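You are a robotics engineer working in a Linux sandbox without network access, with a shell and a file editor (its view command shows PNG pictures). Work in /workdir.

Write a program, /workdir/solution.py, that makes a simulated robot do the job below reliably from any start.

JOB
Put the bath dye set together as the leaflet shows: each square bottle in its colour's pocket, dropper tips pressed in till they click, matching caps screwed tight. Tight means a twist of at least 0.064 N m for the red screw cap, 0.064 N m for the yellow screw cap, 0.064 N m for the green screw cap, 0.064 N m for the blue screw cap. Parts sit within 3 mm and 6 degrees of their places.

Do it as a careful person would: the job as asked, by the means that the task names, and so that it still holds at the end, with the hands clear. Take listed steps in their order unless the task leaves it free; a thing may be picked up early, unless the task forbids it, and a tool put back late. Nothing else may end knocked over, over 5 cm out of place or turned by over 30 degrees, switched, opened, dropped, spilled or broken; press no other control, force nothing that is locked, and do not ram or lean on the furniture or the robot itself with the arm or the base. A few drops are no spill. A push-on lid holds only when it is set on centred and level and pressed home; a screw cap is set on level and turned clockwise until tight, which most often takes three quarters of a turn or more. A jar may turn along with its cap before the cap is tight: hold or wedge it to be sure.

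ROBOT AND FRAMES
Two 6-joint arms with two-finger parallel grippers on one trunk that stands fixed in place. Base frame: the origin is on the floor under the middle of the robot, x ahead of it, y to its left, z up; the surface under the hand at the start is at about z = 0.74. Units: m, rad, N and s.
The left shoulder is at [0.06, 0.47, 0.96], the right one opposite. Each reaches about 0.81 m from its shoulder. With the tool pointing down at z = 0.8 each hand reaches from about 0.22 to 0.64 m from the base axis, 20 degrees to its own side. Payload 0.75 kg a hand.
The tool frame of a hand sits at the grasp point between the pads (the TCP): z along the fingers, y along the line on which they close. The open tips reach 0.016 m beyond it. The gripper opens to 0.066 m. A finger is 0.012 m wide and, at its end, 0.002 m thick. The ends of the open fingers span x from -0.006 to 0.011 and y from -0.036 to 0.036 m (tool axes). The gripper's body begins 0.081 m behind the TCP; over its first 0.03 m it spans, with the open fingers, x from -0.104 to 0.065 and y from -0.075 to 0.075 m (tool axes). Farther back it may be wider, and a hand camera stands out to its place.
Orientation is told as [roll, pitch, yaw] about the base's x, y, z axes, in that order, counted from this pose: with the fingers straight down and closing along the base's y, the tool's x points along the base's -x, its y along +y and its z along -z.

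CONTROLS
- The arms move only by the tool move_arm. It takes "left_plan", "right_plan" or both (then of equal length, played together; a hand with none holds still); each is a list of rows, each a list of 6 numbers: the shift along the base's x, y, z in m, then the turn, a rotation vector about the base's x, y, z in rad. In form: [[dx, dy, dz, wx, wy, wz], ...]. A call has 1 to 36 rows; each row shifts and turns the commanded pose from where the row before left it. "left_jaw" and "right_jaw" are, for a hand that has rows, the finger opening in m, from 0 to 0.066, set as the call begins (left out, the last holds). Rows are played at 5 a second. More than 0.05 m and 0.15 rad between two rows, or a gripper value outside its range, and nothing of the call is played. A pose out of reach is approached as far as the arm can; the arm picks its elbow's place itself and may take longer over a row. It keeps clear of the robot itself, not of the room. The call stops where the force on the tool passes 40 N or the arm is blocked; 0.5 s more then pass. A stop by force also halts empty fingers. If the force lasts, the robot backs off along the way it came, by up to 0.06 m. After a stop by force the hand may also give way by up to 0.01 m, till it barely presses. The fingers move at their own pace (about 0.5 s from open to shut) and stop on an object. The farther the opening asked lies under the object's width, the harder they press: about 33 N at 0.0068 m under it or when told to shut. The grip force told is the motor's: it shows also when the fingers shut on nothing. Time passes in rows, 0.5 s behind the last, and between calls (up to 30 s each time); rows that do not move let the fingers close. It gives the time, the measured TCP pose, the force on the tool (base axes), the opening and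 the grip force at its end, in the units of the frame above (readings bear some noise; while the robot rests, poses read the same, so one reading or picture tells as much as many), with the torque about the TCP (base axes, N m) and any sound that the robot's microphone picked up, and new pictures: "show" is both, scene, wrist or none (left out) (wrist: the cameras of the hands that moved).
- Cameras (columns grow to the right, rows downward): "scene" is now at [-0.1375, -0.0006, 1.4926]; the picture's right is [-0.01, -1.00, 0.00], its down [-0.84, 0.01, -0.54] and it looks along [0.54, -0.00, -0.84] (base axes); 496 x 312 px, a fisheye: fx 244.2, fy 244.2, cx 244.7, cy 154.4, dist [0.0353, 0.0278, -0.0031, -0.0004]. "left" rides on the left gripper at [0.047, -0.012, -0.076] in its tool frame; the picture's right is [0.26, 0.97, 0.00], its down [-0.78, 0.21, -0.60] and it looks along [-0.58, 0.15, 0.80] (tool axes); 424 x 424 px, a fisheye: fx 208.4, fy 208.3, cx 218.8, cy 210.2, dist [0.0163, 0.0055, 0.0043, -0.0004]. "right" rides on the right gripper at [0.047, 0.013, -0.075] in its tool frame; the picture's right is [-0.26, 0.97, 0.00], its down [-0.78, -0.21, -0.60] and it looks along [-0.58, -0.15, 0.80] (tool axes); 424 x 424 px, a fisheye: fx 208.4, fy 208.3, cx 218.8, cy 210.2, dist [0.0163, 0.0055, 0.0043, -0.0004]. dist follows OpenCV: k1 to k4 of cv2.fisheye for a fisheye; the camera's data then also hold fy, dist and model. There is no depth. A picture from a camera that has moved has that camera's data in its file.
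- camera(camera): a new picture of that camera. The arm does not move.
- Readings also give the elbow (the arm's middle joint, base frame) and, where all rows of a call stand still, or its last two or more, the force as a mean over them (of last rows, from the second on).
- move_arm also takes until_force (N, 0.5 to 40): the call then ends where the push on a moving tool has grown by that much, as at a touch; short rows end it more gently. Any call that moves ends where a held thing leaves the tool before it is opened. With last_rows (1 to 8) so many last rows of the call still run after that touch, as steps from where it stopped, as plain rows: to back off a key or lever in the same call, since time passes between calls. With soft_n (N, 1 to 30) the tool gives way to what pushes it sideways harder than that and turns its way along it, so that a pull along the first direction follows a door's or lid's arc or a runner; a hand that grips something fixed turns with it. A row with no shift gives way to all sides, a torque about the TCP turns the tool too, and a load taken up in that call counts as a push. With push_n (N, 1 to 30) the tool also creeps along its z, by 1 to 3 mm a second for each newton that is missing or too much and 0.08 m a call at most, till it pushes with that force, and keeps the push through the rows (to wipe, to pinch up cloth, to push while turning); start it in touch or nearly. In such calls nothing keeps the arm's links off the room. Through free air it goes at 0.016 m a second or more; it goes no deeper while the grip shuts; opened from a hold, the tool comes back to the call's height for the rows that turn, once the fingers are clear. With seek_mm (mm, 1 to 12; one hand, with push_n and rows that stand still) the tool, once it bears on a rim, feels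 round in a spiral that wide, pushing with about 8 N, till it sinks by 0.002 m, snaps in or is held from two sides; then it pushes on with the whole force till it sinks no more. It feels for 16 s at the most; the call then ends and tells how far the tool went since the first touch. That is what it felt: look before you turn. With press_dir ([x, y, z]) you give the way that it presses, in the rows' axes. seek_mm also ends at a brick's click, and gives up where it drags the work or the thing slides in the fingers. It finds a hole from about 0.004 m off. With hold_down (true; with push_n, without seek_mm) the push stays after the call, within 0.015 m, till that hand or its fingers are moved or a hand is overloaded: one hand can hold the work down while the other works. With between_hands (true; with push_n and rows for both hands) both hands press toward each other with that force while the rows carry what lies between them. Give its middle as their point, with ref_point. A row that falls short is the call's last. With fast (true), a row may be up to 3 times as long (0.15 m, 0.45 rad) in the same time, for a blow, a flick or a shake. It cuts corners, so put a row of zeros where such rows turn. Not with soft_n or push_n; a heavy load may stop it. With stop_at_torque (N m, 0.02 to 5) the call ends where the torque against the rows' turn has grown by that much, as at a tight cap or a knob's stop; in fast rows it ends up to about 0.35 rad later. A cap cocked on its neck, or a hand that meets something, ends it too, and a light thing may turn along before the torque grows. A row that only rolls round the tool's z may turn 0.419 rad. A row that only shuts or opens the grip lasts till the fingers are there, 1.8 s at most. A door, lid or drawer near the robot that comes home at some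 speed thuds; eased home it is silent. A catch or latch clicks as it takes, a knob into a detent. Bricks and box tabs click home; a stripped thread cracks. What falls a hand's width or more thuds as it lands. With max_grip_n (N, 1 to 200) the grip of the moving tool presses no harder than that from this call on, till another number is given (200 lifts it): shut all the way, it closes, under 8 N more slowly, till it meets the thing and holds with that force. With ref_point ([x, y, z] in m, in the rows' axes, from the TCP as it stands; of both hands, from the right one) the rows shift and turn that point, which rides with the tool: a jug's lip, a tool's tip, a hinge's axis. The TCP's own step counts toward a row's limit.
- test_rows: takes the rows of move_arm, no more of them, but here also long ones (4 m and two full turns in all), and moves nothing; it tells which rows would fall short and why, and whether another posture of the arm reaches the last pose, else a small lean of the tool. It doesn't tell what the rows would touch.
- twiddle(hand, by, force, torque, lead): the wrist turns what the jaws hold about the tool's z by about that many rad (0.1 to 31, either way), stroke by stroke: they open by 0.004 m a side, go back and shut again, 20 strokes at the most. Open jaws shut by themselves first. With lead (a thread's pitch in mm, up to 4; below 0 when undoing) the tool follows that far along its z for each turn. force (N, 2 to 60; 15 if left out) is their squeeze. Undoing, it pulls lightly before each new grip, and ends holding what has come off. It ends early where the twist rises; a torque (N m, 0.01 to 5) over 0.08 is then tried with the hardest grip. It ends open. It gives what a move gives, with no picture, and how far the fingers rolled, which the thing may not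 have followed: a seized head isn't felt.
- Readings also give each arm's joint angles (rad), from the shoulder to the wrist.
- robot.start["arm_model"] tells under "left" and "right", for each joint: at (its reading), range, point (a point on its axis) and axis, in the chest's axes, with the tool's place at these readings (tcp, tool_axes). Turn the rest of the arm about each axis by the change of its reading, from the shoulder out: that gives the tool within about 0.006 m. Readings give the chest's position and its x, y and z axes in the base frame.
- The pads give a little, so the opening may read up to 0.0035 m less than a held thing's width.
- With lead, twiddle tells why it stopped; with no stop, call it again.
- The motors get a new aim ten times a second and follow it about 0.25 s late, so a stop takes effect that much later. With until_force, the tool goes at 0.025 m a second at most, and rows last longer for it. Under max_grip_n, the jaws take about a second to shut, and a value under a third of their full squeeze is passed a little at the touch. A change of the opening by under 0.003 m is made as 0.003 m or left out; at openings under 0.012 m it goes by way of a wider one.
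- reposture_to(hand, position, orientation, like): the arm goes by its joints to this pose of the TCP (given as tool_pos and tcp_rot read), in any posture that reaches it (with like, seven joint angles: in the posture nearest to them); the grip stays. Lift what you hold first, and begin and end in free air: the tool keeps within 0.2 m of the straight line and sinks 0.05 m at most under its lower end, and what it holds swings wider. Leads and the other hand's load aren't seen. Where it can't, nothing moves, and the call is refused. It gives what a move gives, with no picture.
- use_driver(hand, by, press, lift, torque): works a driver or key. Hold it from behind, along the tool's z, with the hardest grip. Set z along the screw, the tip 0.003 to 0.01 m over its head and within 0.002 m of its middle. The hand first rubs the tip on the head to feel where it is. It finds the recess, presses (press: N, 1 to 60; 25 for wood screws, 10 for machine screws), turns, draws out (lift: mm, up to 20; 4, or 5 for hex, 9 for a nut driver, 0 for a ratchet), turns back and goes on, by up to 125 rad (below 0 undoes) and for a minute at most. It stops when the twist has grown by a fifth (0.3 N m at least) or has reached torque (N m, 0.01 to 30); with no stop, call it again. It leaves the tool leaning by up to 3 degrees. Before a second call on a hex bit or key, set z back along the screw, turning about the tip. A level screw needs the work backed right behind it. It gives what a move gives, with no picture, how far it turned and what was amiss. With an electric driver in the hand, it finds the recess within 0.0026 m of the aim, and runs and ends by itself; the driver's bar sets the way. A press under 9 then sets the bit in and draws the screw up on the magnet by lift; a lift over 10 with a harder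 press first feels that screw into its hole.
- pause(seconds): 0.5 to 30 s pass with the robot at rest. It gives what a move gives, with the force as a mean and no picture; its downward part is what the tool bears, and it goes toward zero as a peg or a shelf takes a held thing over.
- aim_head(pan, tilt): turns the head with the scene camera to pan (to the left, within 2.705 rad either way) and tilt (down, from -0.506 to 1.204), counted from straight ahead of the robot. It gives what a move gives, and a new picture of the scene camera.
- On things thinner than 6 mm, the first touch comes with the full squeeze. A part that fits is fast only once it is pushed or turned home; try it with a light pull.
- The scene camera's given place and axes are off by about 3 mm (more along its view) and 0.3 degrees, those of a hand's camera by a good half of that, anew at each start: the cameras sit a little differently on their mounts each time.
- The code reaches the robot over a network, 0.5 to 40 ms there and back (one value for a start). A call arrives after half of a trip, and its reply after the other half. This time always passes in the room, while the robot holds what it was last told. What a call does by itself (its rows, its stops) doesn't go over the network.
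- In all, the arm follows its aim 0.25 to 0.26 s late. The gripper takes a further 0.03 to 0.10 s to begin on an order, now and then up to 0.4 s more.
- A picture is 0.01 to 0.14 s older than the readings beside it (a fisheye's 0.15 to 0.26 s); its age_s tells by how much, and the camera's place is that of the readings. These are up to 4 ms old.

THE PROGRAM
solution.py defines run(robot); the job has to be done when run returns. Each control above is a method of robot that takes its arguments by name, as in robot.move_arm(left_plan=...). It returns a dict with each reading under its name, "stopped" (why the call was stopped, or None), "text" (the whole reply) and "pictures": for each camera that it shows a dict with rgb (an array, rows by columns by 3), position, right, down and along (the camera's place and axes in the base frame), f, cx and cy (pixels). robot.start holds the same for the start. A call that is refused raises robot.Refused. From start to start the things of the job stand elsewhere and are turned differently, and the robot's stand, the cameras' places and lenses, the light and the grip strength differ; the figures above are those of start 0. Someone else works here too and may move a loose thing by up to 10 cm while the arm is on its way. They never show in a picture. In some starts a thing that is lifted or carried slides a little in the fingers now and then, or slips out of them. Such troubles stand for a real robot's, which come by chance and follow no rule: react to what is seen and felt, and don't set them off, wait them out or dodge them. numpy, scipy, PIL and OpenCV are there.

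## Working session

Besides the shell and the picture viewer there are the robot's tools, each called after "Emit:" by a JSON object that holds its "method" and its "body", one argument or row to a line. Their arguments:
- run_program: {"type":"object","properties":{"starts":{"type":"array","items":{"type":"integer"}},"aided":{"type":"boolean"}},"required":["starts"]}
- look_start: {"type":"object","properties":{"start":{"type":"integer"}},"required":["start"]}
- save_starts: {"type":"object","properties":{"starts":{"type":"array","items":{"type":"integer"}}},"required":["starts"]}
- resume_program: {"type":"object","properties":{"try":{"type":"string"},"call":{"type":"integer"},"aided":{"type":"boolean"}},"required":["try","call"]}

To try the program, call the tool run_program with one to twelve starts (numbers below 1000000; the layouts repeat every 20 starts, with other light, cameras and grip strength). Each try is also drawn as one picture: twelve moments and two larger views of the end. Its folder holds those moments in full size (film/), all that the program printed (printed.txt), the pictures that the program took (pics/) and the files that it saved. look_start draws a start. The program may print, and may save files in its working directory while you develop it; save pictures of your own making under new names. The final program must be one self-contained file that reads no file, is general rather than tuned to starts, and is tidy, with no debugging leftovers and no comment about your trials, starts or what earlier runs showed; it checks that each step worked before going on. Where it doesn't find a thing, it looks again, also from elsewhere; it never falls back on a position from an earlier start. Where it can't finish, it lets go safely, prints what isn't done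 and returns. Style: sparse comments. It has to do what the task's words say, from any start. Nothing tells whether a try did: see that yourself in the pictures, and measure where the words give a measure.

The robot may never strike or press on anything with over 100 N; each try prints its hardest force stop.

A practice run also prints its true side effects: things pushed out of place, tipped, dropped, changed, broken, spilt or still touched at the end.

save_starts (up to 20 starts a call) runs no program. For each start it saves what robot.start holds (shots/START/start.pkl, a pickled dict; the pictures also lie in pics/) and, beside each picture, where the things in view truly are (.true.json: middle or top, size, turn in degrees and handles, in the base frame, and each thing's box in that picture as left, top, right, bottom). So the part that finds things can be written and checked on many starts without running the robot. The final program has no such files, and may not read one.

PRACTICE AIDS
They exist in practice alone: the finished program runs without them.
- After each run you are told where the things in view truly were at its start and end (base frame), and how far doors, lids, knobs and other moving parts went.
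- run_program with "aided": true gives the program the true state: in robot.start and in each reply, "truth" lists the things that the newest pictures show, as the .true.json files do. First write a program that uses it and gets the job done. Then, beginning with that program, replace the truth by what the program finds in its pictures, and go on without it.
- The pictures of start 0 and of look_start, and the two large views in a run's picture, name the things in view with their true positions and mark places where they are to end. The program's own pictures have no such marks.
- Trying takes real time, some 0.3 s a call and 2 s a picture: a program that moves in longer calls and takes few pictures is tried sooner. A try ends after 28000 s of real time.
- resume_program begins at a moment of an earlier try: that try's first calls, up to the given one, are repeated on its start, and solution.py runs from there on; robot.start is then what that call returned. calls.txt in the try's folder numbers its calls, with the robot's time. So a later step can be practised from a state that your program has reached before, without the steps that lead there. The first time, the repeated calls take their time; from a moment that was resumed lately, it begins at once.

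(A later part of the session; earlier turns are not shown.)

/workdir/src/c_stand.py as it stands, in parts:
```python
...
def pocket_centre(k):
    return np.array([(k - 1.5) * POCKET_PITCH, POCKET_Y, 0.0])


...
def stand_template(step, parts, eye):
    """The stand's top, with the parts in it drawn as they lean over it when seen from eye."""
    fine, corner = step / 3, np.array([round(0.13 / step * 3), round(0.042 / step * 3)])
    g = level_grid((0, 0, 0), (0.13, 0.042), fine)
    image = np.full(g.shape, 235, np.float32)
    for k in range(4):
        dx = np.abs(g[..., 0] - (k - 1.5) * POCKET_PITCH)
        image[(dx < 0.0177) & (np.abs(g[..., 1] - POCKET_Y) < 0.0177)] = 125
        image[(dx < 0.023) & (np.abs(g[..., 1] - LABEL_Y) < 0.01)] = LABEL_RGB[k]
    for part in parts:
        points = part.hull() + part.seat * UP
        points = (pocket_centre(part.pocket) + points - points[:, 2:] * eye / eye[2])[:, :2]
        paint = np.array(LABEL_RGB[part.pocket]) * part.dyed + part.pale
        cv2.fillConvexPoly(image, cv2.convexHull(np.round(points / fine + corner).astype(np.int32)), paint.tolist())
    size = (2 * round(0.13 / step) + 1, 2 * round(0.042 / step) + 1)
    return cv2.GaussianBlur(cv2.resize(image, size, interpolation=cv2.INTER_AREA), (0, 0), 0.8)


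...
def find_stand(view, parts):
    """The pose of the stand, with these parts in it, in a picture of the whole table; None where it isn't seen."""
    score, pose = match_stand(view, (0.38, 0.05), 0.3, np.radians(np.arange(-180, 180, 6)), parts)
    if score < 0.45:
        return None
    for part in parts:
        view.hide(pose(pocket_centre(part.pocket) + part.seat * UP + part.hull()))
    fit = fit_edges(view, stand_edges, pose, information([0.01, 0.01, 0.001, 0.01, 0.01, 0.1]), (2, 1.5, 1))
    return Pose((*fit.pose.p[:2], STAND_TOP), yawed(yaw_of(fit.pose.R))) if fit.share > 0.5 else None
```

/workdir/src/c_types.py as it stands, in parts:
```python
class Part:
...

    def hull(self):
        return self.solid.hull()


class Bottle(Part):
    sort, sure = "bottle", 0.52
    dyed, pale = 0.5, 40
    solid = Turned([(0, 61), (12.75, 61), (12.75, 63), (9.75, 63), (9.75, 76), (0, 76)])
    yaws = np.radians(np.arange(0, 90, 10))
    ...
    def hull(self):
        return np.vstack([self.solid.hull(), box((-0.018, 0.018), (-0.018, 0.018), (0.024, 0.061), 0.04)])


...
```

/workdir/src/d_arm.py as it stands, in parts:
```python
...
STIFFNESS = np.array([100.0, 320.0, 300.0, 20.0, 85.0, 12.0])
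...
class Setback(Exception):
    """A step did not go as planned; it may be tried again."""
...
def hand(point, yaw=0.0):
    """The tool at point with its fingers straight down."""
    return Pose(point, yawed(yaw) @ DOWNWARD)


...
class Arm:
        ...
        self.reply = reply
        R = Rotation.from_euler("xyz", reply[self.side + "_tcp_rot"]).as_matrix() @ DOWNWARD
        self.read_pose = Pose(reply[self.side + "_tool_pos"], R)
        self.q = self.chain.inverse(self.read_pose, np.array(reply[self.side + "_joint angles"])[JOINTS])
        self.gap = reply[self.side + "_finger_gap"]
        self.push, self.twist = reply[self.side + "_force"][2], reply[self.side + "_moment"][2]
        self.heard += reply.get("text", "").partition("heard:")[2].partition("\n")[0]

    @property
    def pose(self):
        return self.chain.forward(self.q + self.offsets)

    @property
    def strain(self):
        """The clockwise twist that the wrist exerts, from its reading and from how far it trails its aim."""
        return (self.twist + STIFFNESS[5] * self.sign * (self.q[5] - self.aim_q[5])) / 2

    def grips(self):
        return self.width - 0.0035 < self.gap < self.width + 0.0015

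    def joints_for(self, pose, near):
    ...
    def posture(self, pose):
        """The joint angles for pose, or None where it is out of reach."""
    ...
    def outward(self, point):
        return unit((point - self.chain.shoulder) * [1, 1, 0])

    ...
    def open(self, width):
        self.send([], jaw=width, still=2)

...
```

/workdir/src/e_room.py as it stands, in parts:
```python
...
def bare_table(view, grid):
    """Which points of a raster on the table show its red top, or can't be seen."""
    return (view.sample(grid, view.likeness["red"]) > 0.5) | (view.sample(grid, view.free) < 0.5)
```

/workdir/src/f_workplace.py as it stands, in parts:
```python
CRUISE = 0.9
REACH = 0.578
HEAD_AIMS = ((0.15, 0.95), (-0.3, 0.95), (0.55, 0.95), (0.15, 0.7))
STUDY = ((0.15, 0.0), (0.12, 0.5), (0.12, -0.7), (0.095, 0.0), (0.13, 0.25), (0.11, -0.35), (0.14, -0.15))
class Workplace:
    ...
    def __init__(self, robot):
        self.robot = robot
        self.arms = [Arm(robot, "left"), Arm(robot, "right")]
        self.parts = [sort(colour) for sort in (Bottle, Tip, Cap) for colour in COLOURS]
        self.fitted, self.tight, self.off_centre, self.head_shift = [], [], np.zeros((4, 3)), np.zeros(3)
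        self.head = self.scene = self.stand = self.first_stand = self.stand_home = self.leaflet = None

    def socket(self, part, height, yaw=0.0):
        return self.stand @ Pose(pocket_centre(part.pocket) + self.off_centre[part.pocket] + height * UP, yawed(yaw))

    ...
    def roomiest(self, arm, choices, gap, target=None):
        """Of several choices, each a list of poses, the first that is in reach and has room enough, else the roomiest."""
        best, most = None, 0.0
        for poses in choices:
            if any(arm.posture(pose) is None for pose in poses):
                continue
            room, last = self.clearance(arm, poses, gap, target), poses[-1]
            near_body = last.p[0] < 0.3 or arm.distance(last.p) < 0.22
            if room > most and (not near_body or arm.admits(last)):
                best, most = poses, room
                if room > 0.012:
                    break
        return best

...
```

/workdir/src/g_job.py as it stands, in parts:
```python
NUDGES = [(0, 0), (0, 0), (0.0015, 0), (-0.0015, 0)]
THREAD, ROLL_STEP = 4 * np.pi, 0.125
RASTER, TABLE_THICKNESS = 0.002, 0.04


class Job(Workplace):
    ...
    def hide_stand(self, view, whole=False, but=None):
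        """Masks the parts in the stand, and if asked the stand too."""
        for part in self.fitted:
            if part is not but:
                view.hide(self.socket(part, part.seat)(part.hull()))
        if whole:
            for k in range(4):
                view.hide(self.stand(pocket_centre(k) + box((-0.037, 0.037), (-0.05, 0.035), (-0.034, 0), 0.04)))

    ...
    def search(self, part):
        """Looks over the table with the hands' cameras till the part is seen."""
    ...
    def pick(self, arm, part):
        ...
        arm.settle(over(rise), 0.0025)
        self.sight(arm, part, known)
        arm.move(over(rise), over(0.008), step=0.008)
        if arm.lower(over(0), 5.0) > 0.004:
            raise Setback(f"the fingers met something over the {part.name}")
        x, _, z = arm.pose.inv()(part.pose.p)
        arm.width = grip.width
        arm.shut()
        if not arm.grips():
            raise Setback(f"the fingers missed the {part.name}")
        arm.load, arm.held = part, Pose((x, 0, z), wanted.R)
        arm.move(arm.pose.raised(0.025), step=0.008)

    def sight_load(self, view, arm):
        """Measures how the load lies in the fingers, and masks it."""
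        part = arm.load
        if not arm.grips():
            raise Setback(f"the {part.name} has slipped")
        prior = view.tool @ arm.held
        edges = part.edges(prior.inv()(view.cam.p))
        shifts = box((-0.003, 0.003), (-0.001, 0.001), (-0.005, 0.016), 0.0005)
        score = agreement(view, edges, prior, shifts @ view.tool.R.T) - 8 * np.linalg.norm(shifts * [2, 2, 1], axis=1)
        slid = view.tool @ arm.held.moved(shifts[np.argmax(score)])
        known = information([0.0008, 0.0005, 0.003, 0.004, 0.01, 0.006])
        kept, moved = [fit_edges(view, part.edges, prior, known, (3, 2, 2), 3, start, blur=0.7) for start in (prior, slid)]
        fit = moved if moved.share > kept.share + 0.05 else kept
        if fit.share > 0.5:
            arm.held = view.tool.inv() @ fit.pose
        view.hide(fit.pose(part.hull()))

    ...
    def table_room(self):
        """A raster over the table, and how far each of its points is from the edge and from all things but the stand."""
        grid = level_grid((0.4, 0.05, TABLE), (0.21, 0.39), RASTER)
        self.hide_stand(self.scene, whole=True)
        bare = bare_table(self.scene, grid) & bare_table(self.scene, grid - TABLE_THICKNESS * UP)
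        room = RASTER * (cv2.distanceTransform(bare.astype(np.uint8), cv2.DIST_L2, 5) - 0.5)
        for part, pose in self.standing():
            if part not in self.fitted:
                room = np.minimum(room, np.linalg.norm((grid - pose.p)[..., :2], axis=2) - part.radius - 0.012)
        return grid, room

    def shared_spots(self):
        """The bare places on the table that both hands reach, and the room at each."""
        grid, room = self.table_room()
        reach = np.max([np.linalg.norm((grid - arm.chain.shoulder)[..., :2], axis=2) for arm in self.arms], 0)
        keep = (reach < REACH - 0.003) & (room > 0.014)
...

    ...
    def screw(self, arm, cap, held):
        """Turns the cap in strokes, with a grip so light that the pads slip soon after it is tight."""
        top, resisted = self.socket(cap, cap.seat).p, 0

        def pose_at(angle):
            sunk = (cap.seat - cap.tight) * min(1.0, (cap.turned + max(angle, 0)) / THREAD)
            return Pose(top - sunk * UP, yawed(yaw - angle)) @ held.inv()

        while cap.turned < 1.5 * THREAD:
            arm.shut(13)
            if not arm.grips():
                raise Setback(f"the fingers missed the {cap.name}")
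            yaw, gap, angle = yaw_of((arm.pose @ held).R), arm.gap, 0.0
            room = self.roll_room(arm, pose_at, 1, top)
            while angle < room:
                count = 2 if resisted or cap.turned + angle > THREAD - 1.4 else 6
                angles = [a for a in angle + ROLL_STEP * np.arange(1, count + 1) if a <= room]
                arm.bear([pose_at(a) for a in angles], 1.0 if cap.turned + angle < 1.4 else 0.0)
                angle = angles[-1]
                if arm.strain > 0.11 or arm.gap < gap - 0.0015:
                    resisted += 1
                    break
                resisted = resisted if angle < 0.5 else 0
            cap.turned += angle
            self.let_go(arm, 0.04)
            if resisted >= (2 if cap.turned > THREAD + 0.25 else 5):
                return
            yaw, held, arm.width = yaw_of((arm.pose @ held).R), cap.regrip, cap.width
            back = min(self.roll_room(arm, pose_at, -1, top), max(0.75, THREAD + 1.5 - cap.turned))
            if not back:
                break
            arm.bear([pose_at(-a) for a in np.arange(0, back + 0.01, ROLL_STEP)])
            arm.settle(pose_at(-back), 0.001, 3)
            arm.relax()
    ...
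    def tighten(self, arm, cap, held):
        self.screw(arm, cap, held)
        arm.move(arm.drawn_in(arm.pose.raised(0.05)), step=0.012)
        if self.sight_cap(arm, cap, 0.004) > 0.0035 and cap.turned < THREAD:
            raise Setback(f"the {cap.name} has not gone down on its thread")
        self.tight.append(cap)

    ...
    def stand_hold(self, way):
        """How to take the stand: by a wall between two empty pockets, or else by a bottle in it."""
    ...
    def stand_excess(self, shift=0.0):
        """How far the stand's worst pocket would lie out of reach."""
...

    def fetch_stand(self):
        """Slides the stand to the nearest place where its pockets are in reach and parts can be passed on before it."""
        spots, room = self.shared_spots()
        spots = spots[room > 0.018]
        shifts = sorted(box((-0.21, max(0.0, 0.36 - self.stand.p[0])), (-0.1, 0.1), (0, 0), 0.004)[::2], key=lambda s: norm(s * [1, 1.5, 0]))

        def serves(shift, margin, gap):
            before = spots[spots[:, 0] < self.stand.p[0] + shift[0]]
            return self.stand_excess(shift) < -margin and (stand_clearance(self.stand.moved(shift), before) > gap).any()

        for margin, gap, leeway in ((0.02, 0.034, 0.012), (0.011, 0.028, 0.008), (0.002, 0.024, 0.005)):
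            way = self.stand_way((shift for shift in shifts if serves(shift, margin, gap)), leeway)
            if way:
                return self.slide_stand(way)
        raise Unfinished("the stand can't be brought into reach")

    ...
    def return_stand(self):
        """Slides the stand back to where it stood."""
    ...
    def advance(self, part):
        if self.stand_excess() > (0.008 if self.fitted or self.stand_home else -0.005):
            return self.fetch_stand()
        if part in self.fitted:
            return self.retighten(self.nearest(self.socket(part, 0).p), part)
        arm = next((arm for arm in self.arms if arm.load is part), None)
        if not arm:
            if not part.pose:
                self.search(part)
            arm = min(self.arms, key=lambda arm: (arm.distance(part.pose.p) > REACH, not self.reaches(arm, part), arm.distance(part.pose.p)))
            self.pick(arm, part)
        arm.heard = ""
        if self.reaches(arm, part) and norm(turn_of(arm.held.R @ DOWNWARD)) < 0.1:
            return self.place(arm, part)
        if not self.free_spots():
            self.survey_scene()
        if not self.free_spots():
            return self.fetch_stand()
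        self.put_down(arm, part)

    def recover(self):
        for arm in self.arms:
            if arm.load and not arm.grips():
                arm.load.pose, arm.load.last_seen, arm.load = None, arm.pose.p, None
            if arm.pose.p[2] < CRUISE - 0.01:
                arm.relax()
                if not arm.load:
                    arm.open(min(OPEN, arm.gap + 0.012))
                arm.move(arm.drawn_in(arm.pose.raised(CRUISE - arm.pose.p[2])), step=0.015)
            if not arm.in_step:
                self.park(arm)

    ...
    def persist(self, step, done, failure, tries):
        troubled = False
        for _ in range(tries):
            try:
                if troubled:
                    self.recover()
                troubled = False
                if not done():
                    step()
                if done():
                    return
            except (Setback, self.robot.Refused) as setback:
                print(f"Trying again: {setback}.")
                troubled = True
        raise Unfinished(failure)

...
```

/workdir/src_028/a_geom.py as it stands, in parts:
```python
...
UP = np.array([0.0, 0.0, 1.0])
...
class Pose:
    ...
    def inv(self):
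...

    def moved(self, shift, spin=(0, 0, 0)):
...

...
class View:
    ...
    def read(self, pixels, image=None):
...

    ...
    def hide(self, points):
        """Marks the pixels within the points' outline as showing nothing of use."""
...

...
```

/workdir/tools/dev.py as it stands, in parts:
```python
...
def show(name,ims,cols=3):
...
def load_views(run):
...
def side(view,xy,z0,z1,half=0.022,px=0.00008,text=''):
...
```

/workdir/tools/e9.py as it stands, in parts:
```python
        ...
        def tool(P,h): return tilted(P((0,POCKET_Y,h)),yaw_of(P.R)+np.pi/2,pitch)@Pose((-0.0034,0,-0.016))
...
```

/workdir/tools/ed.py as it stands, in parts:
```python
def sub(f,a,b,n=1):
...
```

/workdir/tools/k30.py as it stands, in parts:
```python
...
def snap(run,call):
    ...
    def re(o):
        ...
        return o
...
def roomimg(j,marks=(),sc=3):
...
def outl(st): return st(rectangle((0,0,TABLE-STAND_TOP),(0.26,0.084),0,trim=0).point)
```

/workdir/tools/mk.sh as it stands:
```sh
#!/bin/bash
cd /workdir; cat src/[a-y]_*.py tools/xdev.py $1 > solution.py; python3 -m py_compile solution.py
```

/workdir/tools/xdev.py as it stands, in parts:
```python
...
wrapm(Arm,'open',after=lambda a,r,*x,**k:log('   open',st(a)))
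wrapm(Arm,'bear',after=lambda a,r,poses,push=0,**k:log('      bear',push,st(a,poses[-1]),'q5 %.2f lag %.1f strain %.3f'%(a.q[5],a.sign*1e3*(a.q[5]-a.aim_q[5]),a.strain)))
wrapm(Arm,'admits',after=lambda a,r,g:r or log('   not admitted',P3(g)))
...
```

View /workdir/view/f.png

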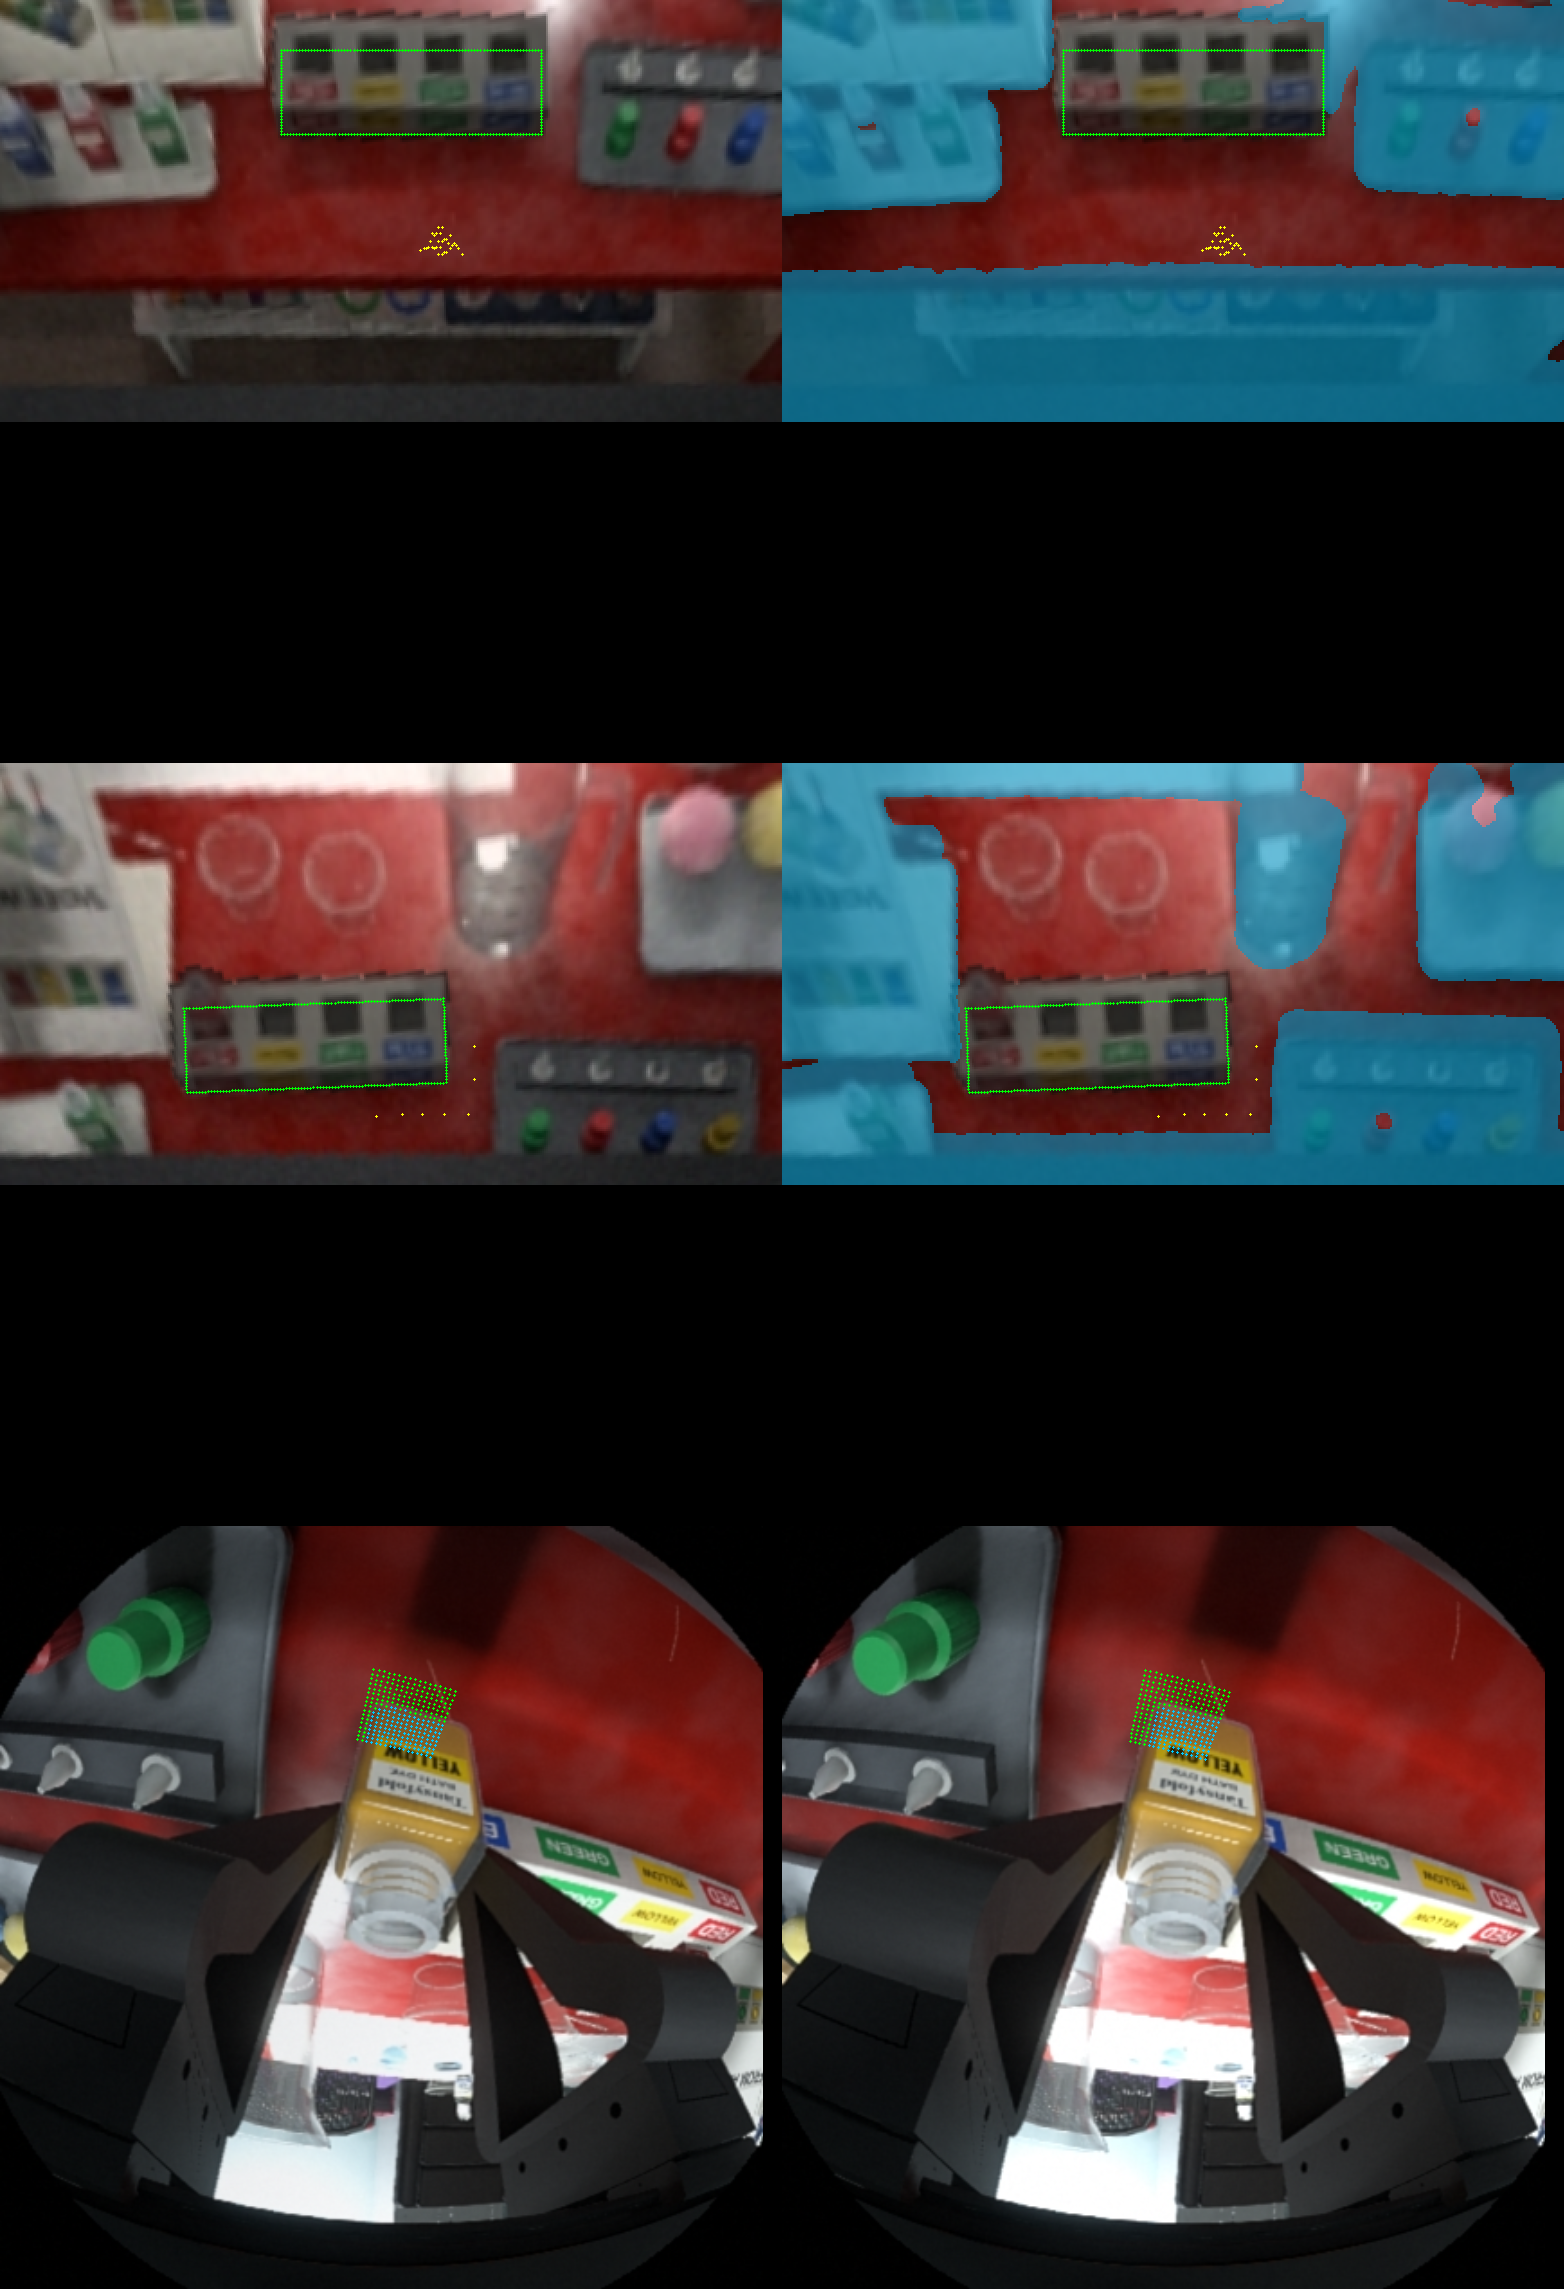

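```bash
cd /workdir && cat > tools/k33.py <<'E'
exec(open('/workdir/tools/k30.py').read())
j=snap('029_start13',36)
for a in j.arms:
    print(a.side,a.chain.shoulder,np.degrees(a.offsets),a.chain.limits[2],a.slack[:,0])
    for S in (0.42,0.35,0.3):
        STRAIGHTEST=S; r=[]
        for z in (0.77,0.8,0.83,0.86,0.885,0.9):
            u=a.outward(np.array([0.43,0.03*a.sign,0]))
            r.append(max(d for d in np.arange(0.55,0.63,0.001) if a.posture(hand(np.r_[(a.chain.shoulder+d*u)[:2],z])) is not None))
        print(S,np.array(r)*1e3)
E
python3 tools/k33.py
cat > tools/k34.py <<'E'
import re,glob,numpy as np
np.set_printoptions(suppress=True,linewidth=250,precision=2)
free_old=[];free_new=[];end_old=[];end_new=[]
for f in sorted(glob.glob('/workdir/runs/02[689]_*/printed.txt')):
    rows=None
    for ln in open(f):
        if '== screw' in ln: rows=[]
        m=re.search(r'bear [01]\.0 (\w+) .*Mz (\S+) gap (\S+) .*lag (\S+) strain (\S+)',ln)
        if m and rows is not None: rows.append((float(m[2]),float(m[4])/1e3,float(m[5]))); side=m[1]
        if 'screwed' in ln and rows:
            R=np.array(rows); d=12*R[:,1]-R[:,0]; bias=np.cumsum(d)/np.arange(1,len(d)+1)
            new=(R[:,0]+12*R[:,1]-bias)/2
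            k=min(len(R),15)
            print(f.split('/')[-2],side[0],ln.split()[-1],'bias %.2f'%bias[-1],'max early old %.2f new %.2f'%(R[:k,2].max(),new[:k].max()),'| old',R[-6:,2],'new',new[-6:])
            rows=None
E
python3 tools/k34.py
```

```text
left [0.06 0.47 0.96] [-0.87 -0.03 -0.1   0.7   0.43 -2.73] [0.03 3.11] [ 0.01  0.01  0.   -0.    0.01  0.  ]
0.42 [591. 595. 597. 593. 589. 585.]
0.35 [591. 595. 597. 595. 591. 587.]
0.3 [591. 595. 597. 596. 592. 588.]
right [ 0.06 -0.47  0.96] [-0.37  0.35 -0.71  2.05 -1.91  0.78] [0.03 3.11] [-0.01  0.01  0.01  0.    0.   -0.01]
0.42 [592. 596. 597. 594. 589. 585.]
0.35 [592. 596. 597. 596. 591. 587.]
0.3 [592. 596. 597. 596. 592. 588.]
028_start1 l 13.0 bias 0.03 max early old 0.10 new 0.10 | old [0.09 0.09 0.12 0.13 0.13 0.25] new [0.07 0.07 0.1  0.11 0.11 0.24]
028_start1 l 12.875 bias 0.01 max early old 0.09 new 0.06 | old [0.09 0.05 0.03 0.06 0.12 0.17] new [0.09 0.05 0.03 0.06 0.12 0.16]
028_start1 l 13.0 bias -0.03 max early old 0.07 new 0.07 | old [0.08 0.03 0.07 0.12 0.18 0.16] new [0.1  0.05 0.08 0.14 0.2  0.18]
028_start1 l 13.25 bias -0.04 max early old 0.05 new 0.07 | old [-0.01  0.05  0.07  0.05  0.14  0.16] new [0.01 0.07 0.09 0.07 0.16 0.18]
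028_start10 l 13.0 bias 0.04 max early old 0.10 new 0.08 | old [0.03 0.03 0.09 0.1  0.11 0.11] new [ 0.01 -0.    0.06  0.07  0.09  0.09]
028_start10 l 13.125 bias 0.02 max early old 0.07 new 0.06 | old [0.03 0.03 0.08 0.04 0.17 0.22] new [0.01 0.02 0.07 0.03 0.16 0.21]
028_start12 l 13.25 bias 0.08 max early old 0.12 new 0.07 | old [0.08 0.09 0.13 0.17 0.1  0.22] new [0.04 0.05 0.09 0.13 0.06 0.18]
028_start12 l 13.0 bias 0.09 max early old 0.12 new 0.08 | old [0.1  0.07 0.11 0.07 0.15 0.25] new [0.05 0.02 0.07 0.03 0.1  0.21]
028_start12 l 13.0 bias 0.12 max early old 0.14 new 0.08 | old [0.13 0.06 0.1  0.16 0.2  0.28] new [0.07 0.   0.04 0.1  0.14 0.22]
028_start2 l 13.0 bias 0.04 max early old 0.12 new 0.08 | old [0.03 0.05 0.06 0.12 0.07 0.21] new [0.01 0.03 0.04 0.09 0.05 0.19]
028_start2 r 12.875 bias 0.04 max early old 0.09 new 0.08 | old [0.   0.03 0.09 0.1  0.24 0.15] new [-0.02  0.01  0.07  0.09  0.22  0.14]
028_start2 r 13.25 bias 0.03 max early old 0.11 new 0.09 | old [0.08 0.06 0.12 0.17 0.1  0.18] new [0.06 0.04 0.1  0.15 0.08 0.16]
028_start2 r 13.0 bias 0.01 max early old 0.09 new 0.08 | old [0.02 0.   0.03 0.08 0.12 0.17] new [ 0.01 -0.    0.02  0.08  0.11  0.17]
028_start3 l 13.375 bias 0.05 max early old 0.09 new 0.06 | old [0.08 0.08 0.07 0.1  0.17 0.22] new [0.05 0.05 0.04 0.07 0.15 0.19]
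028_start3 l 12.875 bias 0.07 max early old 0.09 new 0.05 | old [0.05 0.06 0.06 0.14 0.17 0.13] new [0.02 0.03 0.02 0.1  0.13 0.1 ]
028_start3 r 12.875 bias 0.13 max early old 0.13 new 0.08 | old [0.15 0.08 0.08 0.13 0.1  0.15] new [0.08 0.01 0.02 0.07 0.04 0.08]
028_start3 r 9.336416862624098 bias 0.12 max early old 0.25 new 0.18 | old [0.23 0.23 0.22 0.25 0.23] new [0.14 0.16 0.15 0.18 0.17]
028_start3 r 12.875 bias 0.12 max early old 0.11 new 0.05 | old [0.05 0.06 0.09 0.12 0.19 0.2 ] new [-0.01 -0.    0.03  0.07  0.14  0.14]
028_start5 l 13.25 bias 0.07 max early old 0.12 new 0.05 | old [0.03 0.06 0.12 0.17 0.07 0.23] new [-0.01  0.03  0.08  0.13  0.03  0.2 ]
028_start5 l 12.875 bias 0.06 max early old 0.10 new 0.06 | old [0.05 0.06 0.06 0.07 0.14 0.14] new [0.02 0.03 0.03 0.04 0.11 0.11]
028_start5 r 12.875 bias 0.03 max early old 0.09 new 0.07 | old [0.04 0.03 0.04 0.13 0.15 0.13] new [0.02 0.02 0.02 0.11 0.13 0.12]
028_start9 l 12.875 bias 0.05 max early old 0.11 new 0.08 | old [0.04 0.04 0.02 0.07 0.12 0.23] new [ 0.01  0.01 -0.01  0.04  0.09  0.21]
029_start1 l 13.125 bias -0.02 max early old 0.07 new 0.07 | old [-0.01 -0.03  0.03  0.1   0.15  0.26] new [-0.01 -0.02  0.03  0.11  0.16  0.27]
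029_start1 l 13.25 bias 0.01 max early old 0.04 new 0.04 | old [0.02 0.03 0.09 0.12 0.06 0.18] new [0.02 0.02 0.09 0.12 0.06 0.18]
029_start1 l 13.125 bias -0.01 max early old 0.08 new 0.07 | old [0.02 0.05 0.11 0.14 0.1  0.12] new [0.02 0.06 0.11 0.14 0.11 0.12]
029_start1 l 12.875 bias -0.02 max early old 0.07 new 0.08 | old [ 0.07  0.01 -0.02  0.06  0.15  0.14] new [ 0.08  0.02 -0.01  0.07  0.16  0.14]
029_start10 l 12.875 bias 0.13 max early old 0.14 new 0.09 | old [0.1  0.12 0.15 0.12 0.21 0.28] new [0.04 0.06 0.09 0.05 0.14 0.22]
029_start10 l 6.25 bias 0.18 max early old 0.16 new 0.07 | old [0.08 0.14 0.11 0.16 0.13 0.16] new [-0.01  0.05  0.02  0.07  0.04  0.07]
029_start10 r 14.375 bias -0.05 max early old 0.04 new 0.05 | old [0.2  0.1  0.11 0.1  0.05 0.12] new [0.22 0.12 0.13 0.12 0.08 0.14]
029_start10 r 14.0 bias -0.06 max early old 0.03 new 0.06 | old [0.07 0.22 0.1  0.07 0.13 0.15] new [0.1  0.25 0.13 0.1  0.16 0.18]
029_start12 l 13.125 bias 0.05 max early old 0.09 new 0.07 | old [0.07 0.05 0.09 0.1  0.14 0.14] new [0.04 0.02 0.06 0.07 0.12 0.11]
029_start12 l 13.0 bias 0.05 max early old 0.11 new 0.08 | old [0.07 0.07 0.1  0.13 0.14 0.23] new [0.05 0.06 0.08 0.12 0.12 0.2 ]
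029_start12 l 13.125 bias 0.06 max early old 0.09 new 0.06 | old [0.08 0.04 0.09 0.16 0.1  0.29] new [0.05 0.01 0.07 0.13 0.07 0.26]
029_start12 r 13.0 bias 0.09 max early old 0.09 new 0.04 | old [0.09 0.06 0.09 0.13 0.19 0.13] new [0.04 0.01 0.04 0.08 0.15 0.08]
029_start16 l 13.125 bias 0.00 max early old 0.07 new 0.05 | old [0.01 0.03 0.05 0.12 0.08 0.2 ] new [-0.01  0.02  0.04  0.11  0.07  0.2 ]
029_start16 l 13.25 bias -0.02 max early old 0.05 new 0.05 | old [0.04 0.03 0.08 0.12 0.04 0.25] new [0.04 0.03 0.09 0.13 0.05 0.26]
029_start16 r 13.25 bias -0.01 max early old 0.08 new 0.08 | old [0.01 0.06 0.09 0.07 0.17 0.11] new [0.01 0.06 0.09 0.08 0.18 0.12]
029_start16 r 12.875 bias -0.01 max early old 0.07 new 0.08 | old [-0.    0.04  0.02  0.09  0.14  0.19] new [0.01 0.05 0.02 0.09 0.15 0.19]
029_start5 l 12.875 bias 0.11 max early old 0.14 new 0.08 | old [0.04 0.05 0.07 0.13 0.17 0.25] new [-0.01 -0.    0.02  0.07  0.12  0.2 ]
029_start5 l 13.0 bias 0.07 max early old 0.10 new 0.06 | old [0.03 0.05 0.12 0.15 0.14 0.12] new [-0.01  0.01  0.08  0.11  0.11  0.09]
029_start5 r 13.125 bias 0.06 max early old 0.10 new 0.05 | old [0.07 0.04 0.1  0.09 0.12 0.26] new [ 0.03 -0.    0.06  0.06  0.09  0.23]
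029_start5 r 13.125 bias 0.03 max early old 0.07 new 0.04 | old [0.03 0.02 0.04 0.07 0.15 0.18] new [0.01 0.   0.02 0.05 0.14 0.17]
029_start7 l 13.0 bias 0.07 max early old 0.10 new 0.08 | old [0.09 0.04 0.06 0.13 0.16 0.17] new [0.05 0.01 0.02 0.09 0.12 0.13]
029_start7 r 13.0 bias 0.06 max early old 0.11 new 0.06 | old [0.07 0.04 0.13 0.13 0.15 0.17] new [0.04 0.01 0.1  0.1  0.12 0.14]
029_start7 r 13.0 bias 0.08 max early old 0.10 new 0.06 | old [0.02 0.08 0.07 0.12 0.18 0.22] new [-0.02  0.04  0.03  0.08  0.14  0.18]
029_start7 r 12.875 bias 0.07 max early old 0.12 new 0.08 | old [0.05 0.03 0.07 0.09 0.17 0.24] new [ 0.01 -0.01  0.03  0.05  0.13  0.21]
029_start9 l 12.875 bias 0.09 max early old 0.09 new 0.05 | old [0.05 0.08 0.07 0.1  0.17 0.3 ] new [0.01 0.04 0.03 0.05 0.13 0.25]
029_start9 l 13.125 bias 0.08 max early old 0.12 new 0.06 | old [0.1  0.07 0.1  0.09 0.22 0.3 ] new [0.06 0.02 0.05 0.04 0.17 0.26]
029_start9 l 13.0 bias 0.04 max early old 0.12 new 0.09 | old [0.01 0.05 0.02 0.14 0.25 0.18] new [-0.01  0.03 -0.    0.12  0.23  0.16]
029_start9 l 13.0 bias 0.08 max early old 0.12 new 0.09 | old [-0.    0.03  0.01  0.09  0.12  0.14] new [-0.04 -0.02 -0.03  0.05  0.08  0.1 ]
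```

```bash
cd /workdir && cp -r src src_029 && python3 - <<'E'
exec(open('tools/ed.py').read())
sub('c_types.py','''    def hull(self):
        return self.solid.hull()

''','''    def hull(self):
        return self.solid.hull()

    def in_stand(self):
        """Points round what shows of the part when it is home, in the stand's frame."""
        return np.maximum(pocket_centre(self.pocket) + self.seat * UP + self.hull(), (-1, -1, 0))

''')
sub('c_types.py',"(-0.018, 0.018), (0.024, 0.061), 0.04)","(-0.018, 0.018), (0, 0.061), 0.04)")
sub('c_stand.py','''        points = part.hull() + part.seat * UP
        points = (pocket_centre(part.pocket) + points - points[:, 2:] * eye / eye[2])[:, :2]
''','''        points = part.in_stand()
        points = (points - points[:, 2:] * eye / eye[2])[:, :2]
''')
sub('c_stand.py',"view.hide(pose(pocket_centre(part.pocket) + part.seat * UP + part.hull()))","view.hide(pose(part.in_stand()))")
sub('g_job.py',"view.hide(self.socket(part, part.seat)(part.hull()))","view.hide(self.stand(part.in_stand() + self.off_centre[part.pocket]))")
sub('g_job.py','''        bare = bare_table(self.scene, grid) & bare_table(self.scene, grid - TABLE_THICKNESS * UP)
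        room = RASTER * (cv2.distanceTransform(bare.astype(np.uint8), cv2.DIST_L2, 5) - 0.5)
''','''        past_edge = np.maximum.accumulate(bare_table(self.scene, grid - TABLE_THICKNESS * UP), axis=1)
        bare = cv2.morphologyEx(bare_table(self.scene, grid).astype(np.uint8), cv2.MORPH_CLOSE, np.ones((5, 5), np.uint8))
        room = RASTER * (cv2.distanceTransform(bare & past_edge, cv2.DIST_L2, 5) - 0.5)
''')
sub('g_job.py',"spots = spots[room > 0.018]","spots = spots[room > 0.016]")
sub('g_job.py',"((0.02, 0.034, 0.012), (0.011, 0.028, 0.008), (0.002, 0.024, 0.005))","((0.02, 0.036, 0.012), (0.011, 0.03, 0.008), (0.002, 0.026, 0.005), (-0.004, 0.023, 0.005))")
sub('g_job.py',"(0.008 if self.fitted or self.stand_home else -0.005)","(0.009 if self.fitted or self.stand_home else -0.005)")
sub('d_arm.py','''    @property
    def strain(self):
        """The clockwise twist that the wrist exerts, from its reading and from how far it trails its aim."""
        return (self.twist + STIFFNESS[5] * self.sign * (self.q[5] - self.aim_q[5])) / 2
''','''    @property
    def windup(self):
        """The clockwise twist that the wrist exerts, by how far it trails its aim: steadier than the reading, but with an offset."""
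        return STIFFNESS[5] * self.sign * (self.q[5] - self.aim_q[5])
''')
sub('g_job.py',"top, resisted = self.socket(cap, cap.seat).p, 0","top, resisted, offsets = self.socket(cap, cap.seat).p, 0.0, []")
sub('g_job.py','''                if arm.strain > 0.11 or arm.gap < gap - 0.0015:
                    resisted += 1
                    break
                resisted = resisted if angle < 0.5 else 0
''','''                offsets.append(arm.windup - arm.twist)
                twist = (arm.twist + arm.windup - np.mean(offsets)) / 2
                if twist > TIGHT or arm.gap < gap - 0.0015:
                    resisted += max(twist, TIGHT)
                    break
                resisted = resisted if angle < 0.75 else 0.0
''')
sub('g_job.py',"if resisted >= (2 if cap.turned > THREAD + 0.25 else 5):","if resisted > (2.7 if cap.turned > THREAD + 0.25 else 8) * TIGHT:")
sub('g_job.py',"THREAD, ROLL_STEP = 4 * np.pi, 0.125\n","THREAD, ROLL_STEP = 4 * np.pi, 0.125\nTIGHT = 0.11  # N m at the wrist: the 0.064 asked for, the joint's friction and a margin\n")
sub('g_job.py',"> 0.0035 and cap.turned < THREAD:","> 0.002 and cap.turned < THREAD:")
sub('tools/xdev.py',"strain %.3f'%(a.q[5],a.sign*1e3*(a.q[5]-a.aim_q[5]),a.strain)","strain %.3f'%(a.q[5],a.sign*1e3*(a.q[5]-a.aim_q[5]),(a.twist+a.windup)/2)")
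E
cat > tools/k35.py <<'E'
exec(open('/workdir/tools/k30.py').read())
ims=[]
for run,call in (('029_start5',786),('029_start12',774),('029_start16',761)):
    j=snap(run,call); V,_=load_views(run); v=V[-1]; j.fitted=list(j.parts)
    st=find_stand(v,j.fitted); j.scene=v; j.stand=v.stand=st
    j.survey_scene=lambda:0; W=[]; j.slide_stand=W.extend
    try: j.return_stand(); print(run,[(w-st.p)*1e3 for w in W],(j.stand_home.p-st.p)*1e3,j.stand_hold(W)[1:])
    except Exception as e: print(run,repr(e))
    ims+=roomimg(j,[(outl(st),(0,255,0)),(outl(j.stand_home),(255,255,0))],2)[1:]
j=snap('029_start13',36);W=[]; j.slide_stand=W.extend; j.fetch_stand(); print([(w-j.stand.p)*1e3 for w in W],j.stand_hold(W)[1:],j.stand_excess(W[-1]-j.stand.p))
ims+=roomimg(j,[(outl(j.stand.moved(W[-1]-j.stand.p)),(0,255,0)),(j.shared_spots()[0][::7],(255,255,0))],2)[1:]
show('f',ims,2)
E
python3 tools/k35.py
```

```text
029_start5 [array([ 0.  , 18.54,  0.  ]), array([76.68, 18.54,  0.  ])] [76.68 20.83 -0.1 ] ((array([-0.03,  0.01,  0.02]), -1.5707963267948966, 0.1), np.float64(0.07499999999999996))
029_start12 [array([ 0.  , 13.98,  0.  ]), array([84.32, 13.98,  0.  ])] [84.32 16.26  0.72] ((array([-0.03,  0.01,  0.02]), -1.5707963267948966, 0), np.float64(0.07499999999999996))
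029_start16 [array([ 0.  , 18.24,  0.  ]), array([76.48, 18.24,  0.  ])] [76.48 20.53 -0.2 ] ((array([-0.03,  0.01,  0.02]), -1.5707963267948966, 0.1), np.float64(0.07499999999999996))
[array([-87.17,   0.  ,   0.  ]), array([-87.17, -29.41,   0.  ])] ((array([-0.06,  0.01, -0.01]), 0.0, 0.1), np.float64(0.06000000000000005)) 0.0020269922807685248
```

View /workdir/view/f.png

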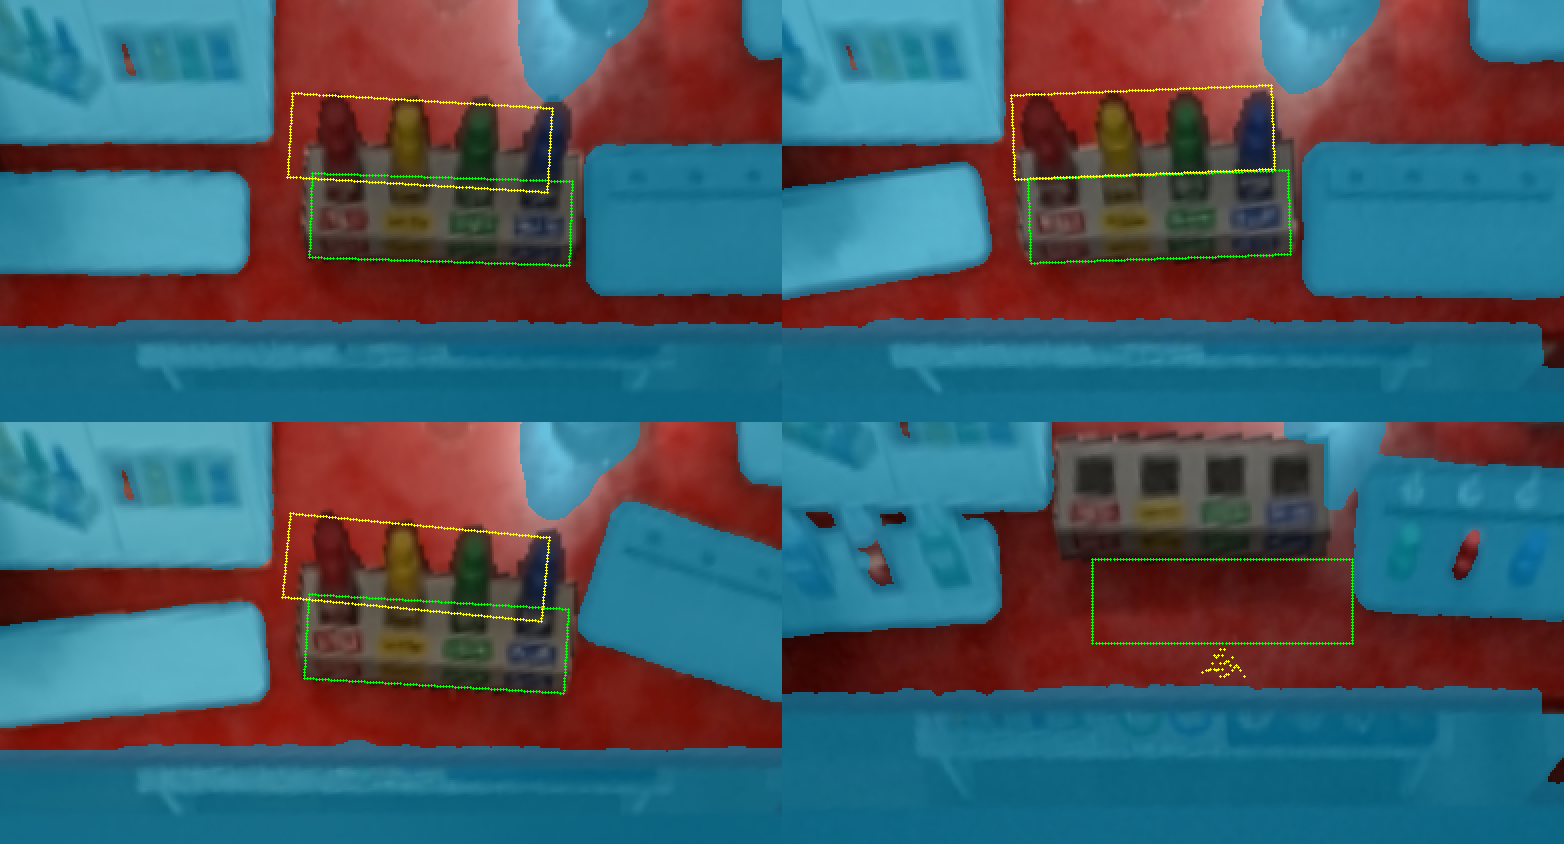

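```bash
cd /workdir && python3 - <<'E'
exec(open('tools/ed.py').read())
sub('d_arm.py','''    def grips(self):
''','''    def empty(self):
        return self.gap < 0.002

    def grips(self):
''')
sub('g_job.py','''        if not arm.grips():
            raise Setback(f"the {part.name} has slipped")
        prior = view.tool @ arm.held
''','''        if arm.empty():
            raise Setback(f"the {part.name} has slipped out")
        prior, least = view.tool @ arm.held, -0.005 if arm.grips() else 0.003
''')
sub('g_job.py',"(-0.001, 0.001), (-0.005, 0.016), 0.0005)","(-0.001, 0.001), (least, least + 0.021), 0.0005)")
sub('g_job.py','''        fit = moved if moved.share > kept.share + 0.05 else kept
        if fit.share > 0.5:
            arm.held = view.tool.inv() @ fit.pose
''','''        fit = moved if moved.share > kept.share + 0.05 or not arm.grips() else kept
        if fit.share > 0.5 or not arm.grips():
            arm.held, arm.width = view.tool.inv() @ fit.pose, arm.gap + 0.001
''')
sub('g_job.py',"            if arm.load and not arm.grips():\n","            if arm.load and arm.empty():\n")
sub('f_workplace.py','''        """Of several choices, each a list of poses, the first that is in reach and has room enough, else the roomiest."""
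        best, most = None, 0.0
''','''        """Of several choices, each a list of poses, the first that is in reach and has room enough, else the roomiest.

        After repeated setbacks a later one is taken, so as not to fail the same way again.
        """
        best, most, skip = None, 0.0, self.setbacks // 2
''')
sub('f_workplace.py','''                best, most = poses, room
                if room > 0.012:
                    break
''','''                best, most, skip = poses, min(room, ROOM), skip - (room > ROOM)
                if skip < 0:
                    break
''')
sub('f_workplace.py',"REACH = 0.578\n","REACH, ROOM = 0.578, 0.012\n")
sub('f_workplace.py',"self.stand_home = self.leaflet = None\n","self.stand_home = self.leaflet = None\n        self.setbacks = 0\n")
sub('g_job.py','''        troubled = False
        for _ in range(tries):
''','''        troubled, self.setbacks = False, 0
        for _ in range(tries):
''')
sub('g_job.py','''                troubled = True
''','''                troubled, self.setbacks = True, self.setbacks + 1
''')
E
tools/mk.sh tools/m1.py
```

```text
(no output)
```

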